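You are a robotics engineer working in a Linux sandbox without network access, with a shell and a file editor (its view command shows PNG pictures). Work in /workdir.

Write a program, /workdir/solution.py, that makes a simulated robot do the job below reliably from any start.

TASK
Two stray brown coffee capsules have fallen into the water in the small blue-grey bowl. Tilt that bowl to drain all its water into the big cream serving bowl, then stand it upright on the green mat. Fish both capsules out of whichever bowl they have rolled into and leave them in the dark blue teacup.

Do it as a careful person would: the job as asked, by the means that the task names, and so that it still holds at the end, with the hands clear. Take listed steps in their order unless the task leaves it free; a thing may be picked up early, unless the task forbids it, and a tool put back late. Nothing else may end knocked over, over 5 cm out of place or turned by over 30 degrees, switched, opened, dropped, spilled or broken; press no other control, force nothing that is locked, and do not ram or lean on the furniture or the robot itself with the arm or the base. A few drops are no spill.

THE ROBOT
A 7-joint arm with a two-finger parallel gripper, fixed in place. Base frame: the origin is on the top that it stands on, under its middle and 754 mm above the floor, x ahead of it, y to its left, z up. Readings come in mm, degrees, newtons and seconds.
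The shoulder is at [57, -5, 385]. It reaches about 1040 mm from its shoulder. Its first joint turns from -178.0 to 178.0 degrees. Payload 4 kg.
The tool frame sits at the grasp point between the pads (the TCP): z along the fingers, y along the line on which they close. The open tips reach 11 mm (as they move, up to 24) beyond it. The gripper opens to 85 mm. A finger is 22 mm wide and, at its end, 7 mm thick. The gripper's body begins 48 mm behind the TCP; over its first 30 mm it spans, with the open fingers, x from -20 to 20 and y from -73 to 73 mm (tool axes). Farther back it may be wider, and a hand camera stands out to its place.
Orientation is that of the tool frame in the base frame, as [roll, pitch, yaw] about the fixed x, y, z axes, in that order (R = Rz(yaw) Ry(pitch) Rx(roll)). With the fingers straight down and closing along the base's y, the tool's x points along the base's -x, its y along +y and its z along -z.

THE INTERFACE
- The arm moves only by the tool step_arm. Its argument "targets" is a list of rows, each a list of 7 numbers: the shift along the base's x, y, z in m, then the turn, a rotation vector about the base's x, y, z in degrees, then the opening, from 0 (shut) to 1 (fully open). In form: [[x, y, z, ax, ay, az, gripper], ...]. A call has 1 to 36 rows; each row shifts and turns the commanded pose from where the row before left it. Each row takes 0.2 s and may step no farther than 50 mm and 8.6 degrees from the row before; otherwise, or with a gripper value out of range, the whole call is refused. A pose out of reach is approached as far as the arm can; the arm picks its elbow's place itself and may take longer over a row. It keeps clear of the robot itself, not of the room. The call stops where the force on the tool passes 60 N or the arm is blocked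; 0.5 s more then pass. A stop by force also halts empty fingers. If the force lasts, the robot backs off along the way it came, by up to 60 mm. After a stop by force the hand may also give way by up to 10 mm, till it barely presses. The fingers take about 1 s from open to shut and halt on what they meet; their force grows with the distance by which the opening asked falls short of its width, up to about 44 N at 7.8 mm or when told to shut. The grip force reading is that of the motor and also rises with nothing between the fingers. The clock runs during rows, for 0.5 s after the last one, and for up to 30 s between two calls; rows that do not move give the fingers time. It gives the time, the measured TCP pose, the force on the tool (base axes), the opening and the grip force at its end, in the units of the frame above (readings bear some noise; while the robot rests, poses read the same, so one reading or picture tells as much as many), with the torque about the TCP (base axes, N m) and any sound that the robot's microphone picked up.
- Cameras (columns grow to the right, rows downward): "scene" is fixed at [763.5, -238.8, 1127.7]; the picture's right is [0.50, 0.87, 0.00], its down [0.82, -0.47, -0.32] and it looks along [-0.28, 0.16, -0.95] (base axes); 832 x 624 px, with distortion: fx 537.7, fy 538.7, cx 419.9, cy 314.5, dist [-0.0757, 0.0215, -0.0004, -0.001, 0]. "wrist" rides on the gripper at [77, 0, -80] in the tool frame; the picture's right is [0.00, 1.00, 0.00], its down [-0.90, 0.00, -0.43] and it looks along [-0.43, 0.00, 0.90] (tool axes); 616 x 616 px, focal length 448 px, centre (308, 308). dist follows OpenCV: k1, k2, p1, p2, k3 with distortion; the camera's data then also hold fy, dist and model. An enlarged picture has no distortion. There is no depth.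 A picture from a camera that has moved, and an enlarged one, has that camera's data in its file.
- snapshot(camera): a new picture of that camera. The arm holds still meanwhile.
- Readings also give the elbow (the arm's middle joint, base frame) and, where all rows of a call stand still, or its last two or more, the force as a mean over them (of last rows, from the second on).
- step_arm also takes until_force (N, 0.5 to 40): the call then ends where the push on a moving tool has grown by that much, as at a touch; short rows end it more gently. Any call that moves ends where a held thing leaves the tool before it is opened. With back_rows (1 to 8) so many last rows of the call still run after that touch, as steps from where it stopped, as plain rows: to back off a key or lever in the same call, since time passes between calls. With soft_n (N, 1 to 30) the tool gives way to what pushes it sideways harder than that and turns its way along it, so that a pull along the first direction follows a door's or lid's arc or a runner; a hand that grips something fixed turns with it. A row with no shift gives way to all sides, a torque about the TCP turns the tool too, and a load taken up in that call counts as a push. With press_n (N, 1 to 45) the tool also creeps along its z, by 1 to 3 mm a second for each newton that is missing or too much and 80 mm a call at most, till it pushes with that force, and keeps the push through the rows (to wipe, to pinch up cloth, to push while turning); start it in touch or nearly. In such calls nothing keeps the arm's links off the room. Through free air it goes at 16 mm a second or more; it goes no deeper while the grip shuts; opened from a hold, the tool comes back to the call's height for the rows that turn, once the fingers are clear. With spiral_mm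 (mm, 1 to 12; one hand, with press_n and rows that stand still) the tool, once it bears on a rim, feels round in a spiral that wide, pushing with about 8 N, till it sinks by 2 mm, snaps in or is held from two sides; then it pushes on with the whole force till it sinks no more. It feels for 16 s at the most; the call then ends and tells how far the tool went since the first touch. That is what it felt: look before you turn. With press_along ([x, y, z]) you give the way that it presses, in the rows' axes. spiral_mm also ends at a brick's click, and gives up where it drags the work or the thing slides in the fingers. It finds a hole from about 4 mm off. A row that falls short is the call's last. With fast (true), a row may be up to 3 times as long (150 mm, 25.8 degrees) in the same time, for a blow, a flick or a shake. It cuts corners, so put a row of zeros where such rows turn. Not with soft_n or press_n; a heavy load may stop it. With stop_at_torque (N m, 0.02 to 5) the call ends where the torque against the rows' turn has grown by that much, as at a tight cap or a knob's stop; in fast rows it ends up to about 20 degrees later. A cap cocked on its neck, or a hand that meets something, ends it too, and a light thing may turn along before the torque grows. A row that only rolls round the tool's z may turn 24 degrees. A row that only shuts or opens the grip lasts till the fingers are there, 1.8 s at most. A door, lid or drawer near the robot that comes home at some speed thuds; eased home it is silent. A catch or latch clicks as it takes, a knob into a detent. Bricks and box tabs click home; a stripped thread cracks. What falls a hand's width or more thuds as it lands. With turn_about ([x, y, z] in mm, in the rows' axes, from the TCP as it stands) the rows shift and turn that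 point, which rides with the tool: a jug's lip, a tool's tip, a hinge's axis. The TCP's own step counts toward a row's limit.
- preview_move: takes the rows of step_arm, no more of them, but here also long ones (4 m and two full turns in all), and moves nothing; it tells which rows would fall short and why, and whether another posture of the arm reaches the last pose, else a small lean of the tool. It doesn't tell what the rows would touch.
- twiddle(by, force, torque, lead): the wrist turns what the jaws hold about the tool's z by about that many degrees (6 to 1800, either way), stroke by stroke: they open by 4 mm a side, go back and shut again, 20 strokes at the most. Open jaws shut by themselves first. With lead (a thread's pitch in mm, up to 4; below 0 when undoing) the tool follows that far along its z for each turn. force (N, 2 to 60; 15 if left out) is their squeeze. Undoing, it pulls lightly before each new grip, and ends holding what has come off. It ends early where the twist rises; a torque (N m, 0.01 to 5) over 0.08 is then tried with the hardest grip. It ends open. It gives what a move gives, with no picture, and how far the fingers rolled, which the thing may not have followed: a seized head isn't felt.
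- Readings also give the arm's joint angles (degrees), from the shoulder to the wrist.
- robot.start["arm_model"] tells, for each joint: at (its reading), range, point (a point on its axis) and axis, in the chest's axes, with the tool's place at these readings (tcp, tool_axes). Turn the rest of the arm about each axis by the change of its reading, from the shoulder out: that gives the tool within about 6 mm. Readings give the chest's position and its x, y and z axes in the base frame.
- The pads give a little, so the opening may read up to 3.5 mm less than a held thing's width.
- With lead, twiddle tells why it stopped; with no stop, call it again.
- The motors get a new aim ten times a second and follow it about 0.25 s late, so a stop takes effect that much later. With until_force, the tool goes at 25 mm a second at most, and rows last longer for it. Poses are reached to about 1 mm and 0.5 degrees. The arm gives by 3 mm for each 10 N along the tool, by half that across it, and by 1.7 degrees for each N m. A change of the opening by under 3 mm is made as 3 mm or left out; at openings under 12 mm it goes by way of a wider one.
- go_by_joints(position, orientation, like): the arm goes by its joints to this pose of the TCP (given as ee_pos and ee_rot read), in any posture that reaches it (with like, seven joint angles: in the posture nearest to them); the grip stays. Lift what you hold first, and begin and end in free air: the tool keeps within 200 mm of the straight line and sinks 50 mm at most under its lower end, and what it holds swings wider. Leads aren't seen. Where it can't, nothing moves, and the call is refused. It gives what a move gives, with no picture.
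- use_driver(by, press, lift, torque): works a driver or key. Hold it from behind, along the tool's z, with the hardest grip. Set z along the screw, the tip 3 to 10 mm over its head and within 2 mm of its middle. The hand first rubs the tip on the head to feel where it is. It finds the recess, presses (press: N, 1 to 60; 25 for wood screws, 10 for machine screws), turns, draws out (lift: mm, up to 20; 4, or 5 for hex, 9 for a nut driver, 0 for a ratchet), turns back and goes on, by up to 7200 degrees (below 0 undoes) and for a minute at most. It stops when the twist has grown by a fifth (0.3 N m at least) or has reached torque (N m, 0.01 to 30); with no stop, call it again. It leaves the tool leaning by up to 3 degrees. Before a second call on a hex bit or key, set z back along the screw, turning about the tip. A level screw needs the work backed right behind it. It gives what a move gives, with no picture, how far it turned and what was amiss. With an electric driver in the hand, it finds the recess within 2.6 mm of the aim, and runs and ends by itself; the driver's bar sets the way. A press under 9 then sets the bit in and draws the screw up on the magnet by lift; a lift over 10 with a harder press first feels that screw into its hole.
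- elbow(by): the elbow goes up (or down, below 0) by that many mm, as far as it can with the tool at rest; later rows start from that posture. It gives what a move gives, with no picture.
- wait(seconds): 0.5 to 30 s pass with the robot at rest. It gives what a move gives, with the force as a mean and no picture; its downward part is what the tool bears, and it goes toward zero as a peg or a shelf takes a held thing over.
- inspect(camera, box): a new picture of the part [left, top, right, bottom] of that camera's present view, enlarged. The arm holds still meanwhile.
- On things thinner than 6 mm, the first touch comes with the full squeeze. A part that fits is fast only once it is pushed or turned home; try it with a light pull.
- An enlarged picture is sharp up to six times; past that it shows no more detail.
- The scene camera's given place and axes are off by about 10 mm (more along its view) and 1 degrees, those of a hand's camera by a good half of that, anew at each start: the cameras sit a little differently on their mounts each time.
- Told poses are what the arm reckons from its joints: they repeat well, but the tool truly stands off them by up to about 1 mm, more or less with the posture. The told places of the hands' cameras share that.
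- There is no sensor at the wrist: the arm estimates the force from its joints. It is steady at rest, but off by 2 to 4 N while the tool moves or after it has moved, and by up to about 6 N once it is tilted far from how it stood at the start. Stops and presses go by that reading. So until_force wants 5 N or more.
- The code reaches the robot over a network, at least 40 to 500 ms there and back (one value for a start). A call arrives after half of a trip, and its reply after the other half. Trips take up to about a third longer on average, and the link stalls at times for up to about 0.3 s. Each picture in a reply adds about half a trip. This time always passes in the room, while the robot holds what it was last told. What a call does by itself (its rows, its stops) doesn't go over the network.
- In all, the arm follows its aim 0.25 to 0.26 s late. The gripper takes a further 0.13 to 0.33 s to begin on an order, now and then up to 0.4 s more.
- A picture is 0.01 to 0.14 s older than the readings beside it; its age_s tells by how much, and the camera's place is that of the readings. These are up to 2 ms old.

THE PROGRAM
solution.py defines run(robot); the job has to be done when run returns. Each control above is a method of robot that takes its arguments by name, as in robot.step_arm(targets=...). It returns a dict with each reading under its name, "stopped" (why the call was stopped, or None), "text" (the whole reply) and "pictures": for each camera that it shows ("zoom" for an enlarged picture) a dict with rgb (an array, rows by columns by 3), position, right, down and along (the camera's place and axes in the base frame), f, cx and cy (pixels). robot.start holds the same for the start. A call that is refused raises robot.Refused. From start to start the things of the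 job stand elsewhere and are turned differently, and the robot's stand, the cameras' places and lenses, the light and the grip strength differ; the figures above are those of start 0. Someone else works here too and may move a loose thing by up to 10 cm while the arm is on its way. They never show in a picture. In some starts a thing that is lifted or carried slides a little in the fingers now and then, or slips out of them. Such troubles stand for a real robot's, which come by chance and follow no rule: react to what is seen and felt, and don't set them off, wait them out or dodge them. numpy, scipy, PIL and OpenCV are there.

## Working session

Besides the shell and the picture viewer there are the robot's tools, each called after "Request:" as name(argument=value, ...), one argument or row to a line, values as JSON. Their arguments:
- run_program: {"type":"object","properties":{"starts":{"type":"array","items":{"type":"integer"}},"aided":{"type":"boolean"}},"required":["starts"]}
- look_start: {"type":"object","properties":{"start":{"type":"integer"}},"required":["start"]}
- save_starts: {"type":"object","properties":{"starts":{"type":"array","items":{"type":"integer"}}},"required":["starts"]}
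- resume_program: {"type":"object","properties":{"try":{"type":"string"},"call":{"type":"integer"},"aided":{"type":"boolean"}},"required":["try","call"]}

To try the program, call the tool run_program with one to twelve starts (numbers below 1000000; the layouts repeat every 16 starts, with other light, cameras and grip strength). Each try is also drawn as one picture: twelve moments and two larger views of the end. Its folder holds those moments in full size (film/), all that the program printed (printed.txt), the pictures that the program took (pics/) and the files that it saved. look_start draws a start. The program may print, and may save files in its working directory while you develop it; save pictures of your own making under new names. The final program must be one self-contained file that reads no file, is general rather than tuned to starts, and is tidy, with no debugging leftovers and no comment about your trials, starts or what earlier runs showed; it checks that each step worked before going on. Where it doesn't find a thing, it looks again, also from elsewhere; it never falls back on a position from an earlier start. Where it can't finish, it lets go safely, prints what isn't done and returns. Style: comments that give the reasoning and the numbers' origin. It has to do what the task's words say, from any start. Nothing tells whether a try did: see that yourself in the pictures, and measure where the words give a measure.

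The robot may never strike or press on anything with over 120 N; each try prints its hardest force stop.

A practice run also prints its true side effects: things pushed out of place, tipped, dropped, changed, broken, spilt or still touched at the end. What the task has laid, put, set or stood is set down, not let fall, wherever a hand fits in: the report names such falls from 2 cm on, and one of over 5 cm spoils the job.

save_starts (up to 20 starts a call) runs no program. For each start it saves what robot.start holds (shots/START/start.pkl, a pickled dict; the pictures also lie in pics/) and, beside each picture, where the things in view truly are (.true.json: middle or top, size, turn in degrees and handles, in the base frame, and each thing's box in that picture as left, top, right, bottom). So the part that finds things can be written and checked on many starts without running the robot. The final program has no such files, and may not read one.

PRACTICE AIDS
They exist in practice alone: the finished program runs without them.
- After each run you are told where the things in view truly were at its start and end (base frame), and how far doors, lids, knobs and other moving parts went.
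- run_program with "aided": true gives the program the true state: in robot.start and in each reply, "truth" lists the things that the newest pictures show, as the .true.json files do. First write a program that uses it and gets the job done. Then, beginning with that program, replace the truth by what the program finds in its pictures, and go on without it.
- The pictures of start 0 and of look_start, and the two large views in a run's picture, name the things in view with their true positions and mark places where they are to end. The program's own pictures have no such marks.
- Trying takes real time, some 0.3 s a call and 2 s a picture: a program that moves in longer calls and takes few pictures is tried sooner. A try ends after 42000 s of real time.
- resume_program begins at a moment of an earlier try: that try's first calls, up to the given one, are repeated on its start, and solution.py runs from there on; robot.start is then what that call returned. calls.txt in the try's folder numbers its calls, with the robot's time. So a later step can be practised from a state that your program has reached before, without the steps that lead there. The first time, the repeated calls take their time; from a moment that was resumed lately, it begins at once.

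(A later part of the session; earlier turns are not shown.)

View /workdir/dev/m1.png

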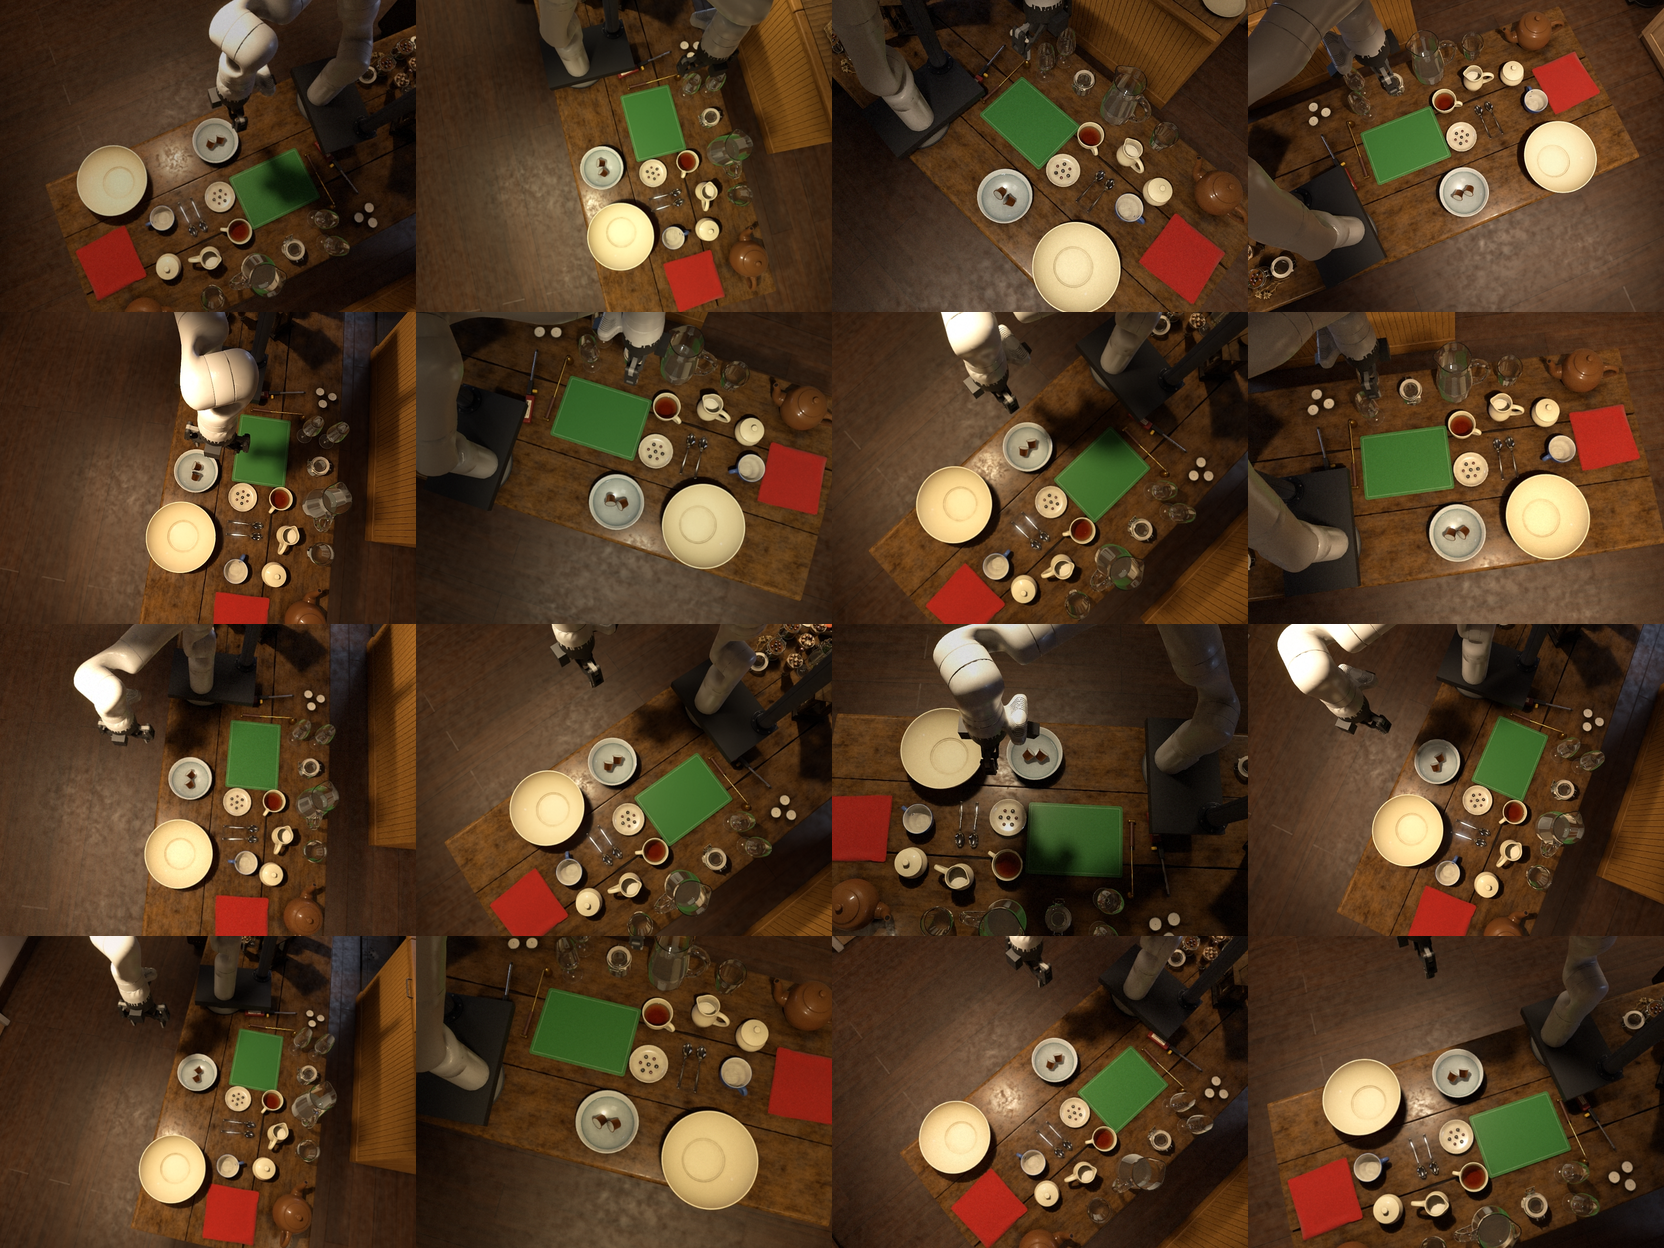

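View /workdir/dev/m2.png

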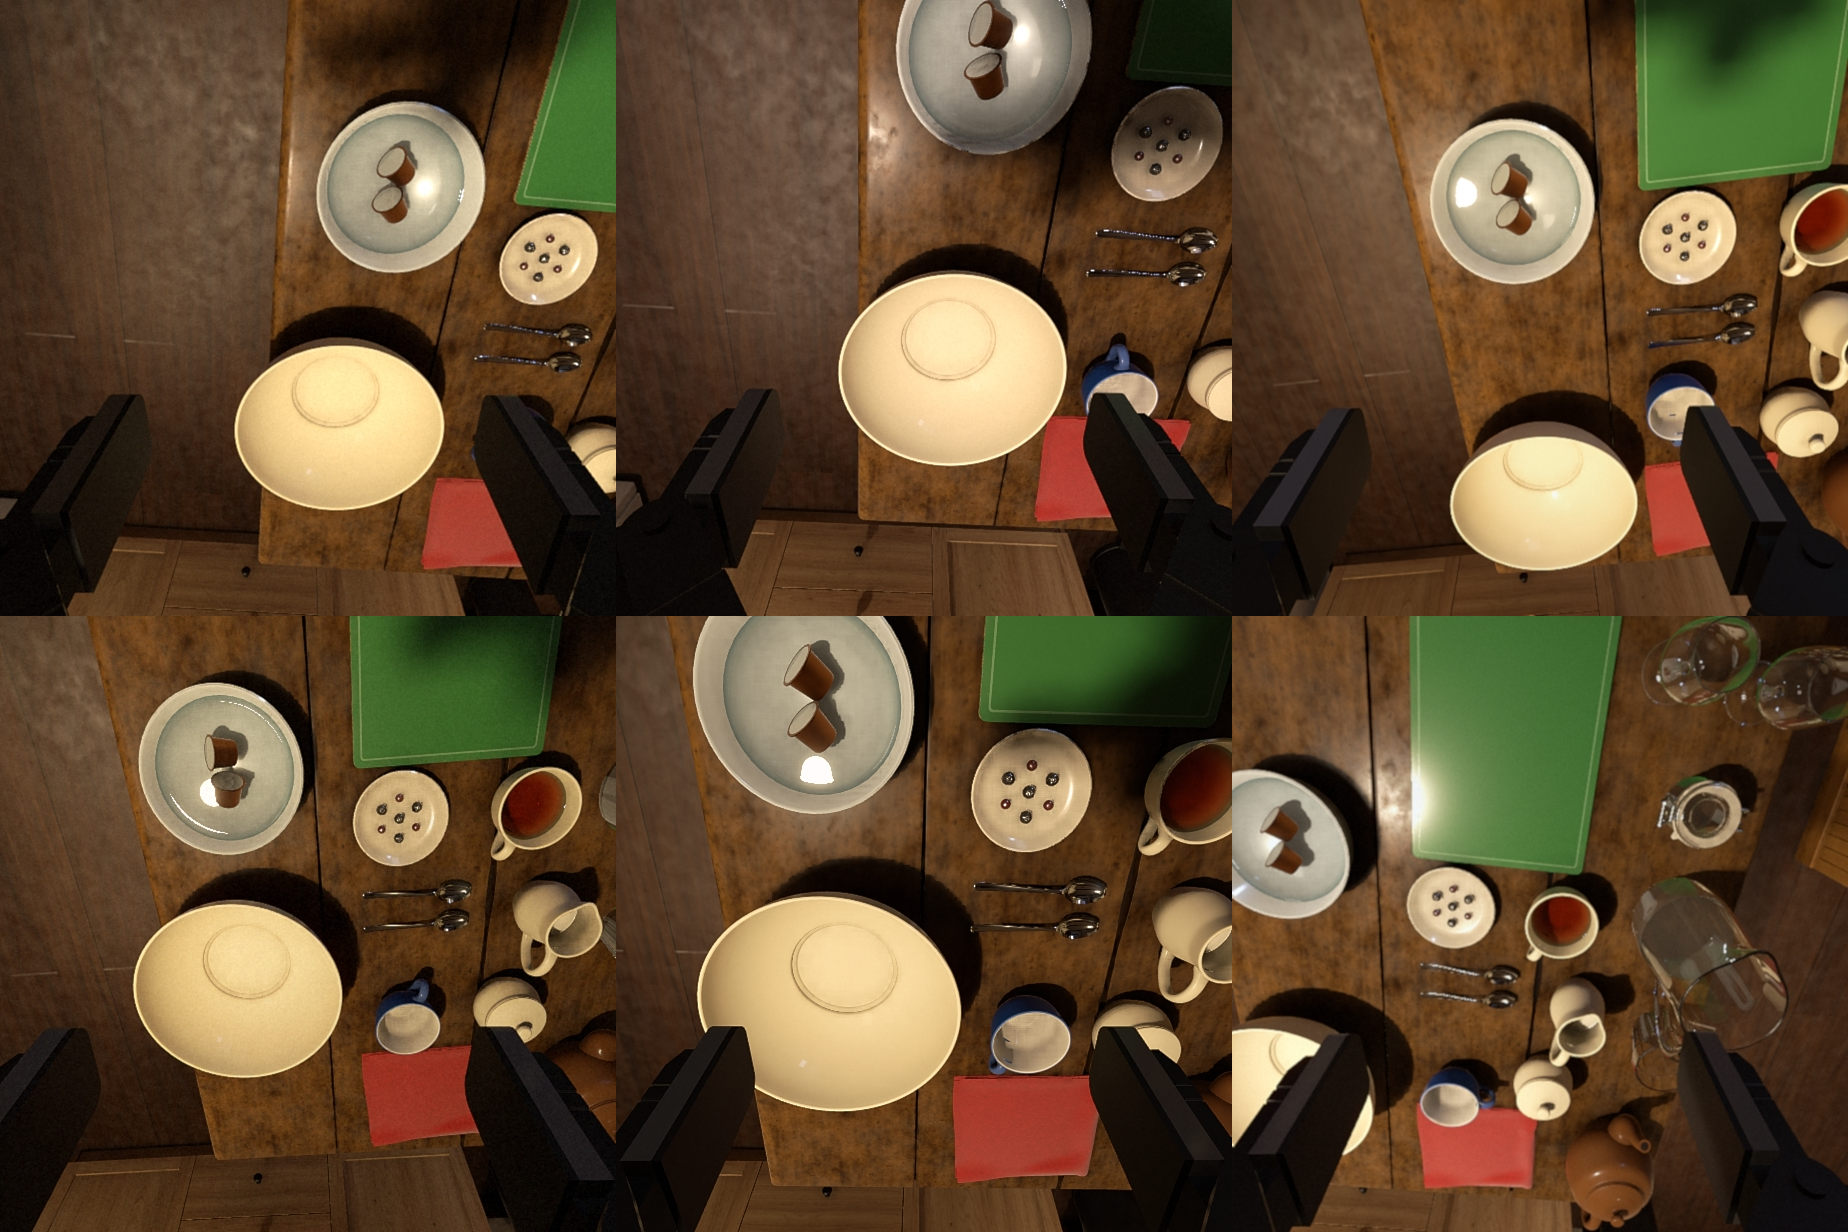

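```bash
cd /workdir; cat > dev/lib0.py <<'EOF'
import numpy as np, cv2, pickle
from scipy.spatial.transform import Rotation as Rot
def rotv(v): return Rot.from_rotvec(np.asarray(v,float),degrees=True).as_matrix()
DOWN=np.diag([-1.,1,-1])
class A:
    def __init__(s,robot):
        s.r=robot; s.last=robot.start; s.g=min(1,robot.start['grip_width']/85) if robot.start['finger_force']<8 else 0.; s.log=[]
        s.truth=robot.start.get('truth')
    @property
    def p(s): return np.array(s.last['ee_pos'],float)
    @property
    def R(s): return Rot.from_euler('xyz',s.last['ee_rot'],degrees=True).as_matrix()
    def say(s,t=''):
        l=s.last; print(t,'t',l['time_s'],l['ee_pos'],l['ee_rot'],'F',l['contact_force'],'T',l['wrist_torque'],'w',l['grip_width'],l['finger_force'],'q',l['joint angles'],l['stopped'] or '', l.get('sound',''))
    def rows(s,poses,g,mm=40,deg=7):
        out=[];p,R=s.p,s.R
        for p1,R1 in poses:
            d=np.asarray(p1,float)-p; w=Rot.from_matrix(R1@R.T).as_rotvec(degrees=True)
            n=max(1,int(np.ceil(max(np.linalg.norm(d)/mm,np.linalg.norm(w)/deg))))
            out+=[[*(d/n/1000),*(w/n),g]]*n; p,R=np.asarray(p1,float),R1
        return [[float(x) for x in r] for r in out]
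    def path(s,poses,g=None,mm=40,deg=7,**k):
        if g is not None: s.g=g
        rows=s.rows(poses,s.g,mm,deg)
        for i in range(0,len(rows),36):
            s.last=s.r.step_arm(targets=rows[i:i+36],**k)
            if s.last['stopped']: s.say('STOP'); break
        return s.last
    def go(s,p,R=None,**k): return s.path([(p,s.R if R is None else R)],**k)
    def grip(s,g,n=1):
        s.g=g; s.last=s.r.step_arm(targets=[[0,0,0,0,0,0,float(g)]]*n)
    def shot(s,name,cam='wrist',box=None):
        r=s.r.snapshot(camera=cam) if box is None else s.r.inspect(camera=cam,box=[int(b) for b in box])
        pic=list(r['pictures'].values())[0]
        s.log.append(dict(name=name,pic=dict(pic),p=s.p,R=s.R,truth=r.get('truth'),w=s.last['grip_width']))
        if r.get('truth'): s.truth=r['truth']
        cv2.imwrite(f'x_{name}.png',np.ascontiguousarray(pic['rgb'][:,:,::-1]))
        return r
    def save(s): pickle.dump(s.log,open('log.pkl','wb'))
    def th(s,name):
        t=s.truth; t=t['things'] if isinstance(t,dict) else t
        return [x for x in t if x['name']==name]
def proj(c,P):
    d=np.asarray(P,float)-c['position']; z=d@c['along']
    return np.array([c['cx']+c['f']*(d@c['right'])/z,c['cy']+c['f']*(d@c['down'])/z])
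EOF
cat > dev/e1.py <<'EOF'
def run(robot):
    a=A(robot); print(robot.start['truth'])
    sc=robot.start['pictures']['scene']
    b=np.array(a.th('washing-up bowl')[0]['centre']); S=np.array(a.th('serving bowl')[0]['centre']); c=np.array(a.th('teacup')[0]['centre'])
    # tool level under the scene camera
    P=np.array([680,0,560.])
    def zoom(n):
        u=proj(sc,P-[110,0,0]); a.shot(n,'scene',[u[0]-190,u[1]-142,u[0]+190,u[1]+142])
    R=rotv([0,-90,0])@DOWN
    a.go(P,R); a.say(); print(a.last.keys(), a.last['pictures'].keys()); print(a.last['text'])
    zoom('h_open'); a.grip(0.4); a.say(); zoom('h_34'); a.shot('w34')
    a.grip(0.0); a.say(); zoom('h_0'); a.shot('w0')
    a.go(P,rotv([90,0,0])@R,g=0.4); a.say(); zoom('h_side')
    a.go(P,R,g=1)
    # straight-down camera views
    Rc=rotv([0,25.5,0])@DOWN
    def cam(pos,Rt): a.go(np.asarray(pos)-Rt@np.array([77,0,-80.]),Rt); a.say()
    cam([b[0],b[1],300],Rc); a.shot('b_top')
    # low side views from beyond the table's edge
    Rs=rotv([0,0,90])@rotv([0,-50,0])@DOWN
    cam([b[0],b[1]-300,300],Rs); cam([b[0],b[1]-300,55],Rs); a.shot('b_side'); a.shot('b_sidez','wrist',[150,100,466,416])
    cam([b[0],b[1]-400,300],Rs)
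    Rs=rotv([0,0,45])@rotv([0,-50,0])@DOWN
    cam([S[0]-250,S[1]-250,300],Rs); cam([S[0]-250,S[1]-250,92],Rs); a.shot('s_side')
    cam([S[0]-250,S[1]-250,400],Rs)
    cam([S[0]-100,S[1],380],DOWN); a.shot('s_top')
    cam([c[0]-100,c[1],280],DOWN); a.shot('c_top')
    a.save()
EOF
cat dev/lib0.py dev/e1.py > solution.py
```

```text
(no output)
```

Request:
run_program(
  starts=[1],
  aided=true,
)

```text
start 1: the program ran to its end; ended at 39 s after 26 calls; force stops 0; side effects: none; picture: runs/002_start1/film.png
truly, at the start (base frame, mm): washing-up bowl middle [434.0, -60.0, 22.0], turned -5.0 degrees; serving bowl middle [713.0, -116.0, 42.0], turned -180.0 degrees; table mat top [320.0, 200.0, -2.0], turned -5.0 degrees; coffee capsule middle [454.0, -62.0, 22.0], turned -28.0 degrees; teacup middle [771.0, 123.0, 23.0], turned -55.0 degrees; coffee capsule middle [414.0, -59.0, 22.0], turned -24.0 degrees
truly, at the end (base frame, mm): washing-up bowl middle [434.0, -60.0, 22.0], turned -5.0 degrees; serving bowl middle [713.0, -116.0, 42.0], turned -180.0 degrees; table mat top [320.0, 200.0, -2.0], turned -5.0 degrees; coffee capsule middle [454.0, -62.0, 22.0], turned -28.0 degrees; teacup middle [771.0, 123.0, 23.0], turned -55.0 degrees; sugar bowl lid middle [802.0, 256.0, 68.0], turned -5.0 degrees; teaspoon middle [667.0, 141.0, -1.0], turned 89.0 degrees; sugar bowl middle [802.0, 256.0, 24.0], turned -5.0 degrees; teaspoon middle [622.0, 145.0, -1.0], turned 85.0 degrees; milk jug middle [674.0, 291.0, 42.0], turned -25.0 degrees; blueberry middle [544.0, 127.0, 2.0], turned -5.0 degrees; redcurrant middle [534.0, 148.0, 1.0], turned 35.0 degrees; blueberry middle [520.0, 129.0, 2.0], turned -125.0 degrees; berry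 dish middle [520.0, 129.0, 2.0], turned -5.0 degrees; blueberry middle [510.0, 150.0, 2.0], turned 75.0 degrees; napkin middle [988.0, 146.0, -7.0], its own corners [[884.0, 47.0, -8.0], [890.0, 47.0, -7.0], [888.0, 54.0, -6.0], [886.0, 58.0, -4.0]], 26% lying open
truly, parts that move: left table drawer slides from 0 (shut) to 320 (open) mm: 0 at the start, 0 to 0 on the way, 0 at the end; right table drawer slides from 0 (shut) to 320 (open) mm: 0 at the start, 0 to 0 on the way, 0 at the end
rque', 'grip_width', 'finger_force', 'joint angles', 'elbow', "joints allow a turn about the tool's z of", 'chest position', 'chest axes', 'truth', 'pictures']) dict_keys([])
time_s: 3.8
ee_pos: [679.5, 0.4, 559.0]
ee_rot: [-125.0, 89.9, -124.9]
contact_force: [-1.9, 0.0, 0.4]
wrist_torque: [0.21, -0.24, -0.07]
grip_width: 85.2
finger_force: 0.1
joint angles: [122.3, -31.8, 104.0, 126.0, -16.9, -53.9, -137.9]
elbow: [187.0, -176.1, 746.0]
joints allow a turn about the tool's z of: [160.0, -350.0]
chest position: [-0.2, 0.1, 384.9]
chest axes: [[1.0, 0.0, 0.0], [0.0, 1.0, 0.0], [0.0, 0.0, 1.0]]
 t 5.5 [679.3, -0.0, 559.1] [60.2, 90.0, 60.3] F [-1.8, 0.0, 0.7] T [0.21, -0.19, -0.08] w 33.9 0.0 q [122.2, -31.9, 104.0, 126.1, -16.8, -54.0, -138.0]  
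 t 7.2 [679.3, -0.0, 559.1] [61.5, 90.0, 61.7] F [-1.6, 0.1, 0.5] T [0.19, -0.22, -0.1] w 0.0 34.8 q [122.2, -31.9, 104.0, 126.1, -16.8, -54.0, -138.0]  
 t 10.7 [681.4, -0.6, 560.6] [90.3, -0.1, 89.9] F [-2.5, 0.5, -0.6] T [0.16, -0.19, -0.1] w 33.9 0.1 q [136.0, -84.6, 55.7, 125.2, -26.8, -88.7, -156.2]  
 t 17.9 [468.3, -59.4, 194.8] [179.8, -25.3, -179.9] F [-0.5, 0.7, -1.7] T [-0.03, -0.1, 0.13] w 85.2 0.0 q [137.9, -69.9, 104.7, 85.6, -127.3, -97.8, -37.8]  
 t 21.9 [435.0, -249.9, 307.4] [-179.8, 50.0, -89.8] F [-1.8, 0.5, 0.0] T [0.06, -0.08, -0.46] w 85.2 0.1 q [100.5, -87.6, 72.3, 65.5, -137.7, -111.8, 85.7]  
 t 23.9 [434.8, -249.4, 62.4] [180.0, 50.0, -90.0] F [-1.9, 0.3, -0.4] T [0.0, -0.18, -0.34] w 85.2 0.1 q [98.8, -106.0, 86.7, 65.5, -122.5, -99.6, 103.0]  
 t 27.1 [432.6, -347.3, 306.6] [-179.9, 49.5, -90.4] F [-3.3, 1.2, -0.5] T [0.07, -0.46, -0.56] w 85.2 0.1 q [109.5, -69.3, 134.5, 36.7, -175.4, -117.3, 127.2]  
 t 29.1 [542.6, -290.5, 308.2] [179.9, 50.3, -134.6] F [-0.8, -0.8, -1.3] T [0.29, -0.15, -0.21] w 85.2 0.0 q [91.1, -64.0, 110.2, 80.6, -171.6, -60.1, 82.7]  
 t 30.8 [541.3, -286.6, 98.3] [-179.9, 50.2, -135.0] F [-2.5, -0.5, 1.1] T [0.12, -0.26, -0.26] w 85.2 0.1 q [90.3, -89.4, 109.7, 83.8, -146.5, -48.2, 80.8]  
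 t 33.3 [541.5, -286.9, 409.0] [-179.8, 50.0, -135.0] F [-1.2, -1.2, -0.8] T [0.25, -0.36, -0.16] w 85.2 0.1 q [90.1, -68.3, 84.9, 74.5, -152.3, -73.0, 60.2]  
 t 36.1 [689.4, -116.4, 299.9] [179.6, -0.1, 179.8] F [-1.5, -1.7, -0.5] T [0.35, -0.2, -0.12] w 85.2 0.1 q [151.3, -57.8, 129.1, 47.0, -139.4, -88.5, -6.1]  
 t 39.2 [748.0, 121.9, 200.1] [-180.0, -0.1, 179.8] F [0.4, 1.5, -1.8] T [-0.27, -0.03, 0.15] w 85.2 0.1 q [175.3, -78.0, 100.8, 32.0, -105.4, -94.7, -27.0]
```

```bash
cd /workdir; ls runs/002_start1 runs/002_start1/*/ | head -60; head -c 1500 runs/002_start1/printed.txt | tail -c 700; cat > dev/mont.py <<'EOF'
import sys
from PIL import Image
out,cols,w=sys.argv[1],int(sys.argv[2]),int(sys.argv[3]); fs=sys.argv[4:]
ims=[Image.open(f).convert('RGB') for f in fs]
ims=[i.resize((w,int(i.height*w/i.width)),Image.LANCZOS) for i in ims]
h=max(i.height for i in ims); rows=(len(ims)+cols-1)//cols
W=Image.new('RGB',(w*cols,h*rows))
for k,i in enumerate(ims): W.paste(i,((k%cols)*w,(k//cols)*h))
W.save(out)
EOF
cd runs/002_start1; python3 ../../dev/mont.py ../../dev/a.png 2 800 x_h_open.png x_h_34.png x_h_0.png x_h_side.png;  python3 ../../dev/mont.py ../../dev/b.png 3 600 x_b_top.png x_b_sidez.png x_s_side.png x_s_top.png x_c_top.png x_w0.png
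```

```text
runs/002_start1:
calls.txt
film
film.png
log.pkl
pics
printed.txt
solution.py
x_b_side.png
x_b_sidez.png
x_b_top.png
x_c_top.png
x_h_0.png
x_h_34.png
x_h_open.png
x_h_side.png
x_s_side.png
x_s_top.png
x_w0.png
x_w34.png

runs/002_start1/film/:
00_0s.png
01_6s.png
02_6s.png
03_11s.png
04_18s.png
05_18s.png
06_24s.png
07_24s.png
08_29s.png
09_36s.png
10_36s.png
11_39s.png

runs/002_start1/pics/:
000_scene.json
000_scene.png
000_wrist.json
000_wrist.png
002_zoom.json
002_zoom.png
005_zoom.json
005_zoom.png
006_wrist.json
006_wrist.png
008_zoom.json
008_zoom.png
009_wrist.json
009_wrist.png
012_zoom.json
012_zoom.png
016_wrist.json
016_wrist.png
020_wrist.json
020_wrist.png
021_zoom.json
021_zoom.png
026_wrist.json
026_wrist.png
'foot_top_z': [-7.0, 51.0]}]
 t 3.8 [679.5, 0.4, 559.0] [-125.0, 89.9, -124.9] F [-1.9, 0.0, 0.4] T [0.21, -0.24, -0.07] w 85.2 0.1 q [122.3, -31.8, 104.0, 126.0, -16.9, -53.9, -137.9]  
dict_keys(['stopped', 'text', 'time_s', 'ee_pos', 'ee_rot', 'contact_force', 'wrist_torque', 'grip_width', 'finger_force', 'joint angles', 'elbow', "joints allow a turn about the tool's z of", 'chest position', 'chest axes', 'truth', 'pictures']) dict_keys([])
time_s: 3.8
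ee_pos: [679.5, 0.4, 559.0]
ee_rot: [-125.0, 89.9, -124.9]
contact_force: [-1.9, 0.0, 0.4]
wrist_torque: [0.21, -0.24, -0.07]
grip_width: 85.2
finger_force: 0.1
joint angles: [122.3, -31.8, 104.0, 126.0, -16.9, -53.9, -137.9]
elbow: [187.0,
```

View /workdir/dev/a.png

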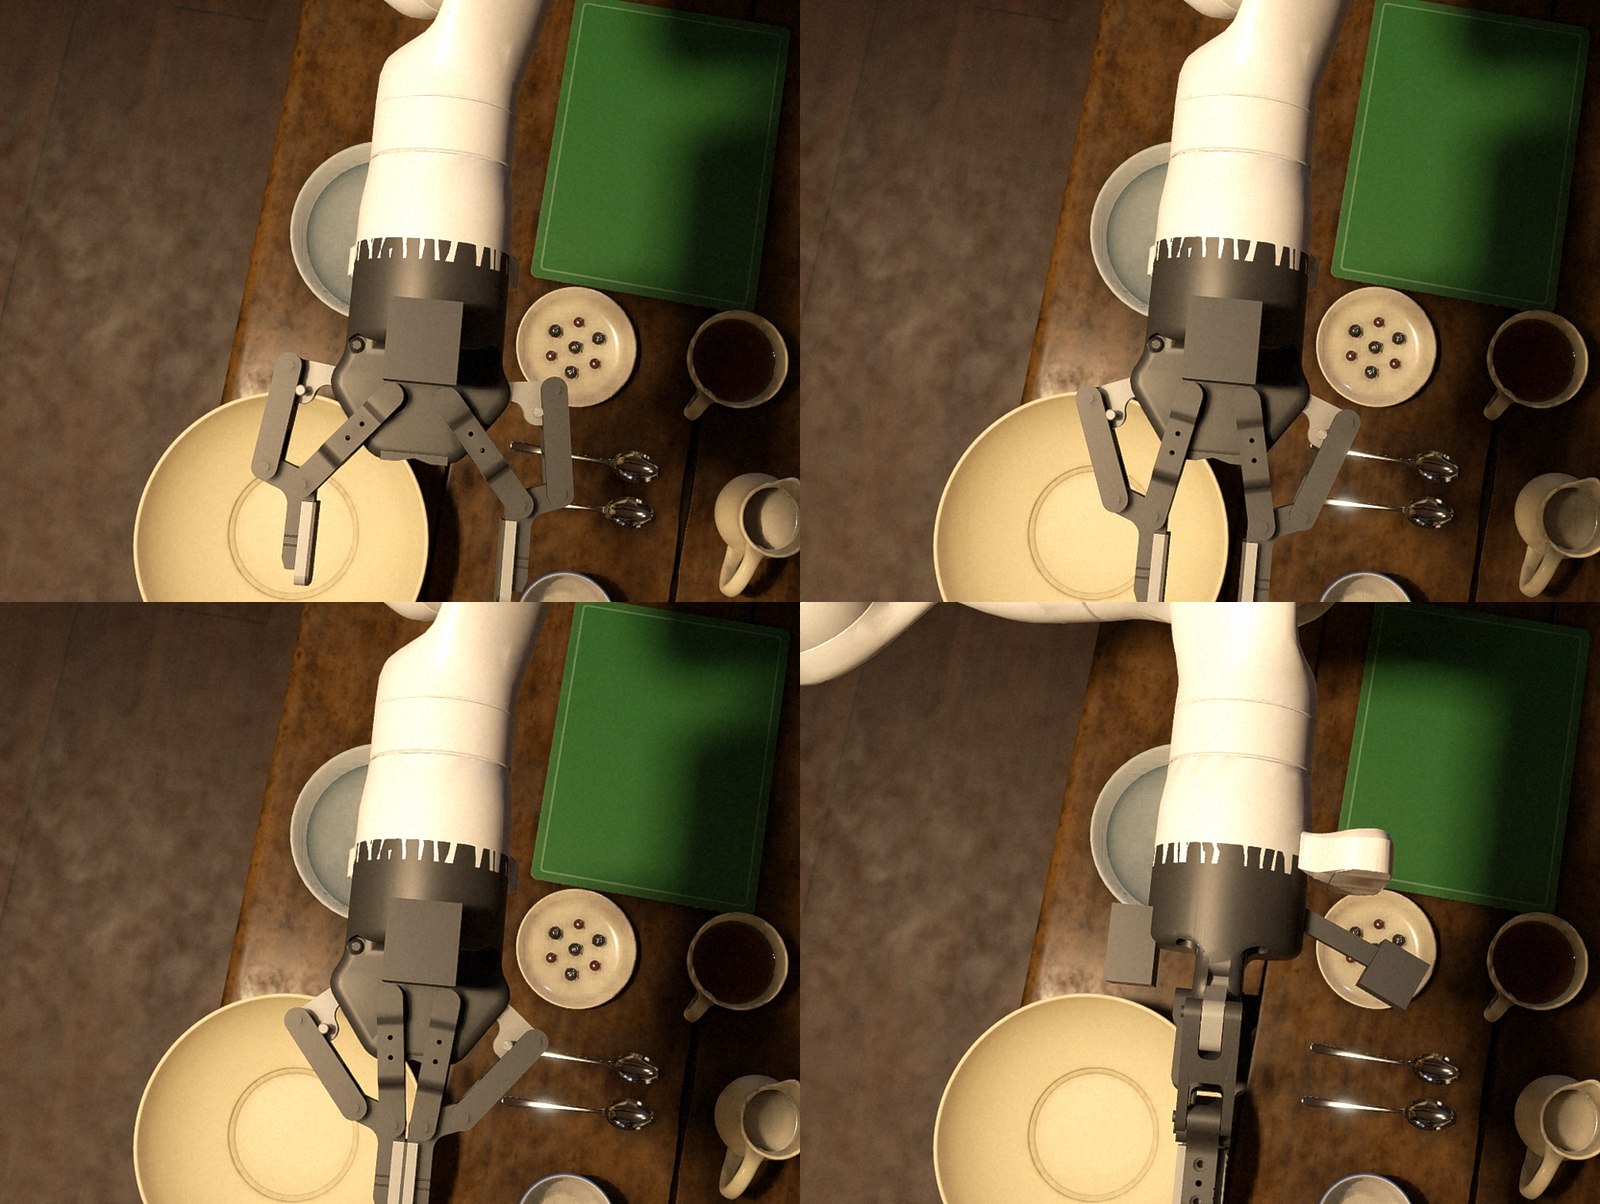

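View /workdir/dev/b.png

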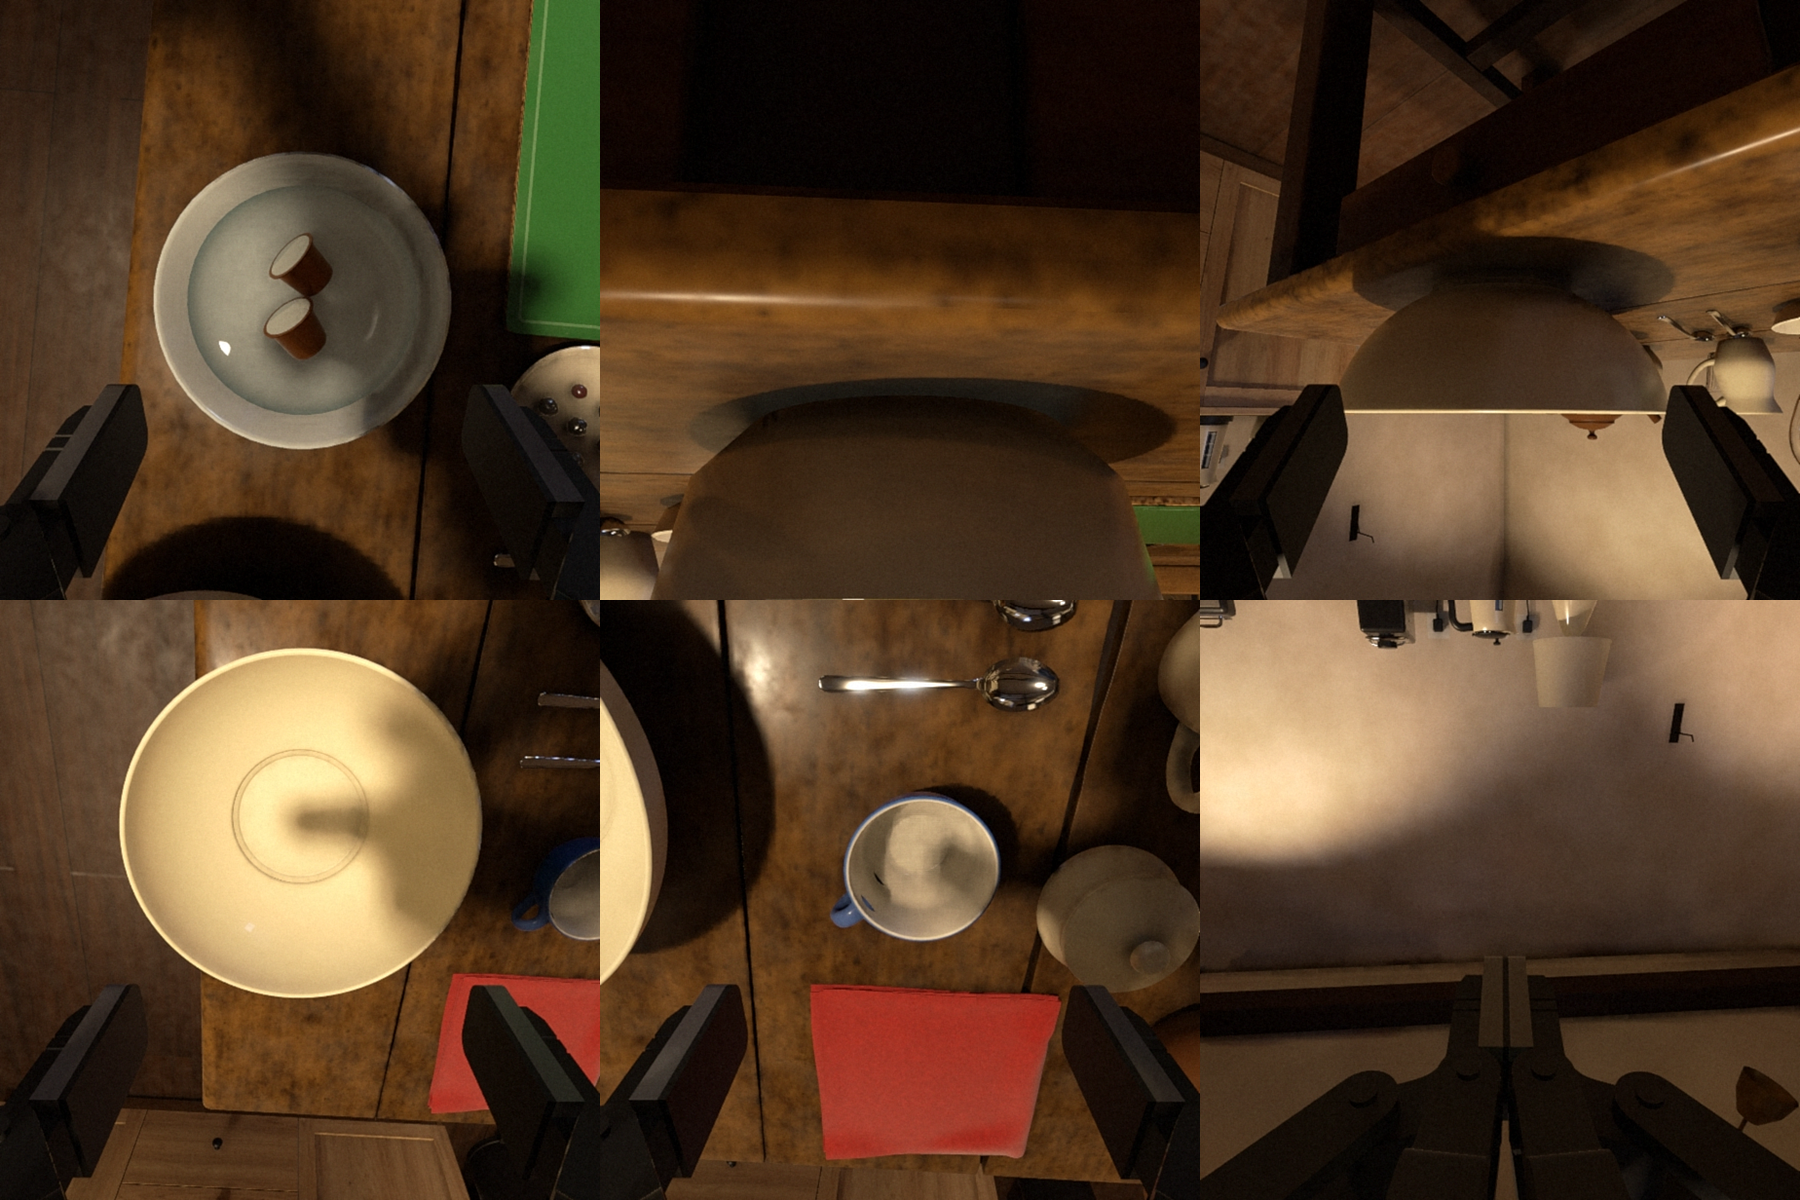

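```bash
cd /workdir; cat > dev/rect.py <<'EOF'
import pickle,numpy as np,cv2
L={l['name']:l for l in pickle.load(open('runs/002_start1/log.pkl','rb'))}
def rect(c,O,ex,ey,xr,yr,s,gam=0.55):
    xs=np.arange(xr[0],xr[1],1/s); ys=np.arange(yr[1],yr[0],-1/s)
    P=O+xs[None,:,None]*ex+ys[:,None,None]*ey
    d=P-c['position']; z=d@c['along']
    u=c['cx']+c['f']*(d@c['right'])/z-.5; v=c['cy']+c['f']*(d@c['down'])/z-.5
    im=cv2.remap(np.ascontiguousarray(c['rgb'][:,:,::-1]),u.astype('f4'),v.astype('f4'),cv2.INTER_CUBIC)
    im=(255*(im/255.)**gam).astype('u1'); o=im.copy()
    for x in range(int(np.ceil(xr[0]/10))*10,xr[1],10):
        X=int((x-xr[0])*s); cv2.line(o,(X,0),(X,9999),(0,255,255) if x%50 else (0,0,255),1)
        if x%20==0: cv2.putText(im,str(x),(X-8,12),0,.4,(255,255,255)); cv2.putText(o,str(x),(X-8,12),0,.4,(255,255,255))
    for y in range(int(np.ceil(yr[0]/10))*10,yr[1],10):
        Y=int((yr[1]-y)*s); cv2.line(o,(0,Y),(9999,Y),(0,255,255) if y%50 else (0,0,255),1)
        cv2.putText(im,str(y),(0,Y),0,.4,(255,255,255)); cv2.putText(o,str(y),(0,Y),0,.4,(255,255,255))
    return cv2.addWeighted(im,.75,o,.25,0)
if __name__=='__main__':
    a=rect(L['b_side']['pic'],np.array([434,-60,-8.]),np.array([1,0,0.]),np.array([0,0,1.]),(-100,100),(-15,75),7)
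    b=rect(L['s_side']['pic'],np.array([713,-116,-8.]),np.array([1,-1,0.])/2**.5,np.array([0,0,1.]),(-140,140),(-15,115),5)
    cv2.imwrite('dev/a.png',np.vstack([a,b]))
    o=[]
    for n,ax in (('h_open',1),('h_34',1),('h_side',0)):
        l=L[n]; o.append(rect(l['pic'],l['p'],l['R'][:,ax],-l['R'][:,2],(-90,110),(-30,170),3,.8))
    cv2.imwrite('dev/b.png',np.hstack(o))
EOF
python3 dev/rect.py
```

```text
(no output)
```

View /workdir/dev/a.png

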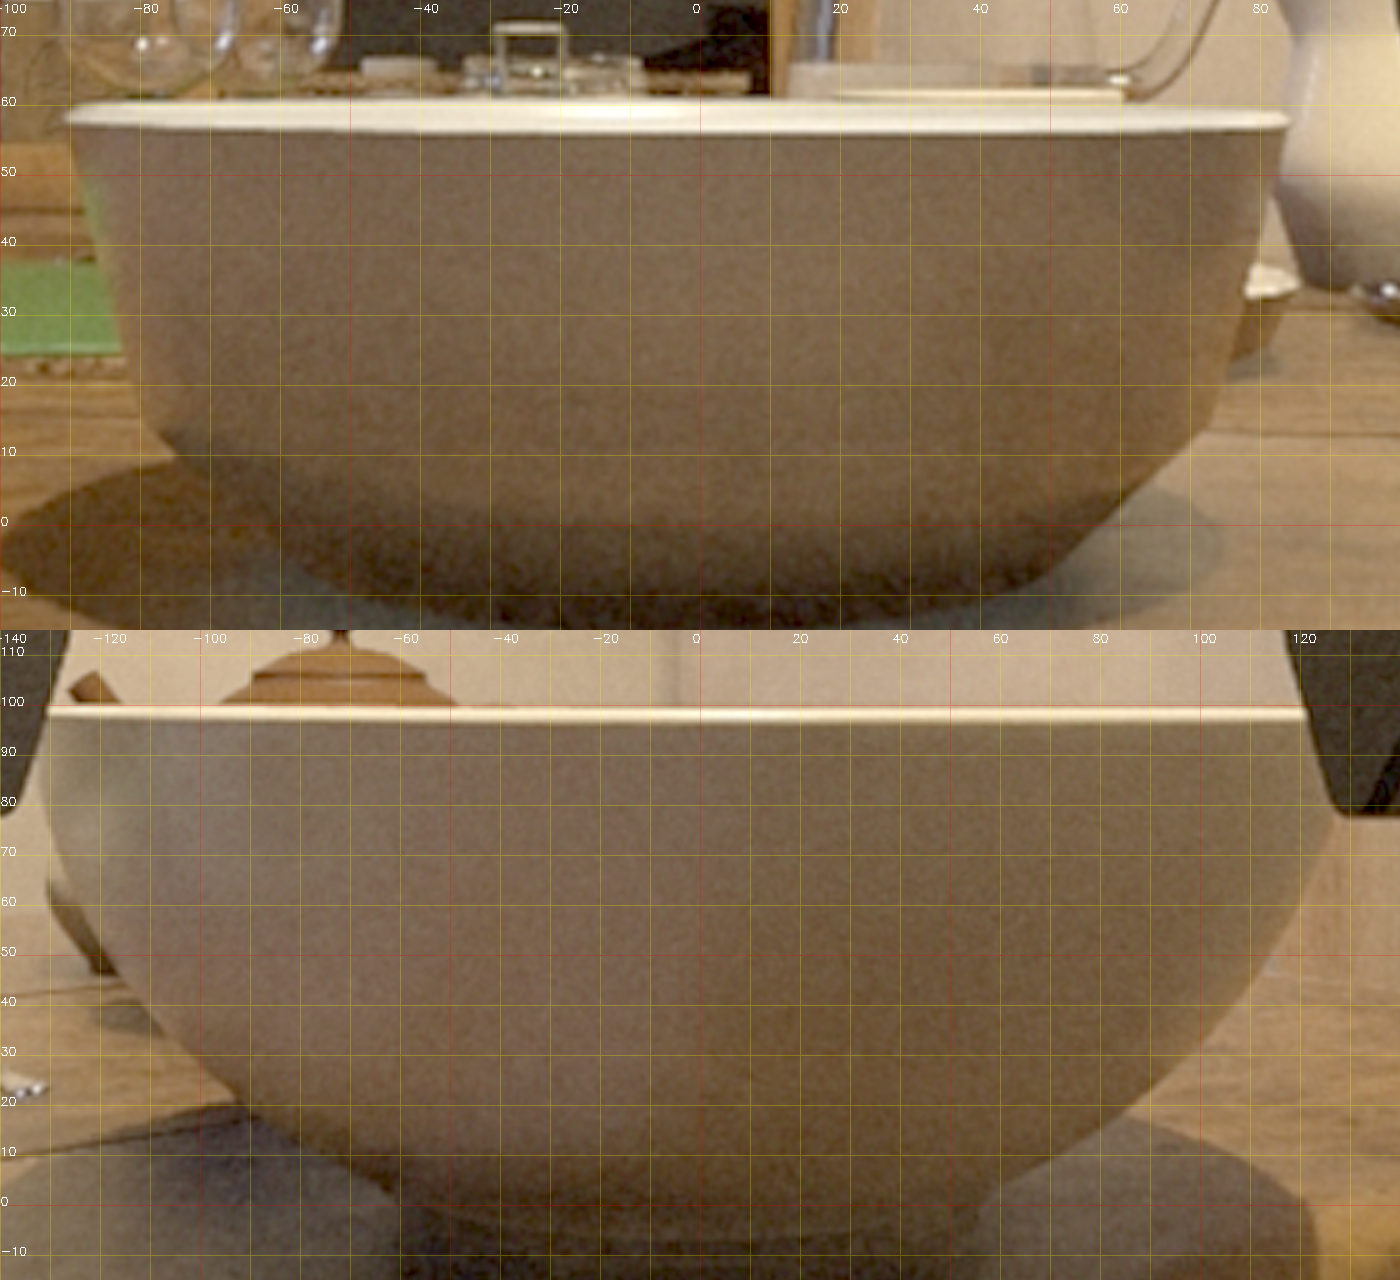

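View /workdir/dev/b.png

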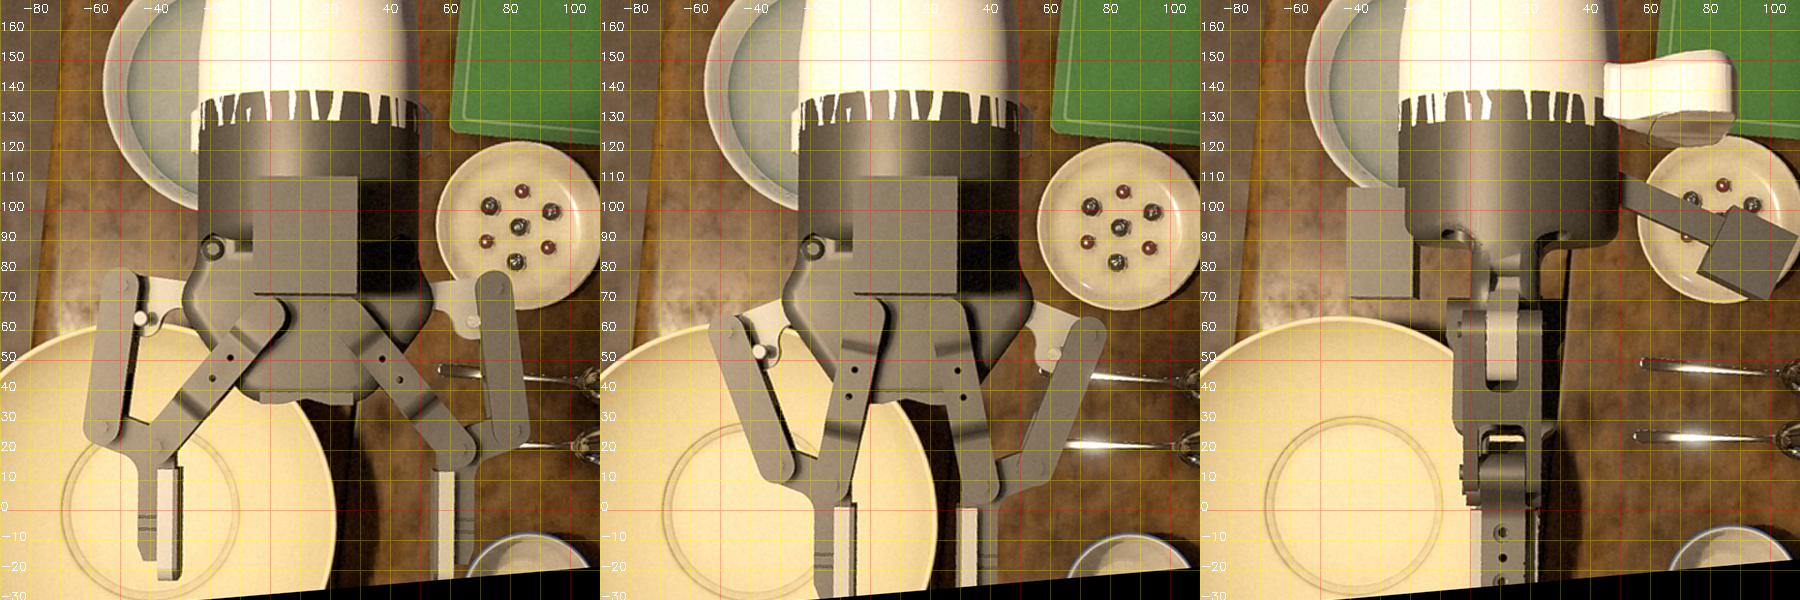

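```bash
cd /workdir; cat > dev/kin.py <<'EOF'
import pickle,numpy as np
from scipy.spatial.transform import Rotation as Rot
M=pickle.load(open('/workdir/shots/0/start.pkl','rb'))['arm_model']
def fk(q,M=M):
    R=np.eye(3);t=np.zeros(3);pts=[]
    for a,p,ax,qq in zip(M['at'],M['point'],M['axis'],q):
        p=np.array(p);pts.append(R@p+t+[0,0,385]);r=Rot.from_rotvec(np.array(ax)*(qq-a),degrees=True).as_matrix()
        t=t+R@(p-r@p);R=R@r
    return R@np.array(M['tcp'])+t+[0,0,385],R@np.array(M['tool_axes']).T,np.array(pts)
if __name__=='__main__':
    np.set_printoptions(precision=2,suppress=True)
    for q in ([0]*7,[0,20,0,80,0,80,0],[0,20,0,80,0,80,90]): print(*fk(q),sep='\n')
EOF
python3 dev/kin.py | head -32
cat > dev/e2.py <<'EOF'
def run(robot):
    a=A(robot)
    sc=robot.start['pictures']['scene']
    b=np.array(a.th('washing-up bowl')[0]['centre']); S=np.array(a.th('serving bowl')[0]['centre']); m=np.array([x for x in a.th('table mat') if 'top' in x][0]['top'])
    z0=a.th('washing-up bowl')[0]['foot_top_z'][0]
    def st(n,P=None):
        u=proj(sc,a.p if P is None else P); u=np.clip(u,[121,91],[710,532]); a.shot(n,'scene',[u[0]-120,u[1]-90,u[0]+120,u[1]+90]); a.say(n)
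        for k in ('washing-up bowl','coffee capsule'):
            for t in a.th(k): print('     ',k,t['centre'],t['yaw'],t['tilt'])
    FW=rotv([0,0,180])@DOWN
    R0=rotv([0,-25.5,0])@FW
    a.last=robot.go_by_joints(position=[b[0]-35,b[1],300.],orientation=list(Rot.from_matrix(R0).as_euler('xyz',degrees=True)),like=[0,20,0,80,0,60,0]); a.say('canon')
    Rg=rotv([0,-12.5,0])@rotv([0,0,90])@FW
    C=np.array([b[0],b[1],z0+61])
    G=C+[-82,0,0]+Rg[:,2]*9
    a.go(G-Rg[:,2]*80,Rg,g=0.4); a.say('pre'); a.shot('pre')
    a.go(G,Rg,mm=15); a.say('at')
    a.grip(0.); a.say('shut'); a.shot('held0'); st('shut')
    p0,Rr=a.p,a.R
    a.go(a.p+[0,0,15],mm=3); st('lift'); a.shot('held1')
    a.go(a.p+[0,0,115],mm=12); st('up')
    Cl=Rr.T@(C-p0)
    def pose(th,yaw,h,off):
        B=rotv([0,0,yaw])@rotv([th,0,0]); R=B@Rr
        lip=np.array([S[0],S[1],z0+h])+rotv([0,0,yaw])@np.array([0,-off,0])
        c=lip-B@np.array([0,-84,0]); return c-R@Cl,R
    a.path([pose(0,0,191,20)],mm=12); st('over',S)
    for th,h,off in ((10,160,20),(20,145,20),(30,130,15),(45,115,10),(60,105,5),(70,100,0),(76,100,0),(82,100,0),(90,100,0),(98,105,0)):
        a.path([pose(th,0,h,off)],mm=10,deg=1.5); st(f't{th}',S)
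    a.shot('t_w')
    a.path([pose(th,0,h,0) for th,h in ((80,120),(60,140),(40,160),(20,180),(0,191))]); st('back',S)
    a.go(m+[0,0,191]-Rr@Cl,Rr,mm=30); a.go(m+[0,0,75]-Rr@Cl,Rr,mm=20); st('overmat')
    a.go(a.p-[0,0,25],mm=2,until_force=6); st('down')
    a.grip(.4); a.go(a.p-a.R[:,2]*80); st('rel')
    a.go([S[0]-35,S[1],220],R0); a.say(); a.shot('s_top'); st('end',S)
    a.last=robot.wait(seconds=5); st('end2',S)
    a.save()
EOF
cat dev/lib0.py dev/e2.py > solution.py
```

```text
[  60.05    1.25 1429.72]
[[-1.  0.  0.]
 [-0. -1. -0.]
 [ 0. -0.  1.]]
[[  60.      0.    256.7 ]
 [  60.05   -5.38  385.  ]
 [  60.01  -11.78  595.43]
 [  59.96   -5.37  805.82]
 [  60.07    1.   1014.25]
 [  60.06    1.19 1120.22]
 [  60.02    1.32 1287.62]]
[513.47   1.28 416.26]
[[ 1.  0. -0.]
 [ 0. -1. -0.]
 [-0.  0. -1.]]
[[ 60.     0.   256.7 ]
 [ 60.05  -5.38 385.  ]
 [131.99 -11.77 582.75]
 [203.9   -5.36 780.47]
 [409.14   1.03 744.16]
 [513.5    1.22 725.76]
 [513.52   1.36 558.36]]
[513.57   1.33 416.26]
[[-0.  1. -0.]
 [ 1.  0. -0.]
 [-0. -0. -1.]]
[[ 60.     0.   256.7 ]
 [ 60.05  -5.38 385.  ]
 [131.99 -11.77 582.75]
 [203.9   -5.36 780.47]
 [409.14   1.03 744.16]
 [513.5    1.22 725.76]
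```

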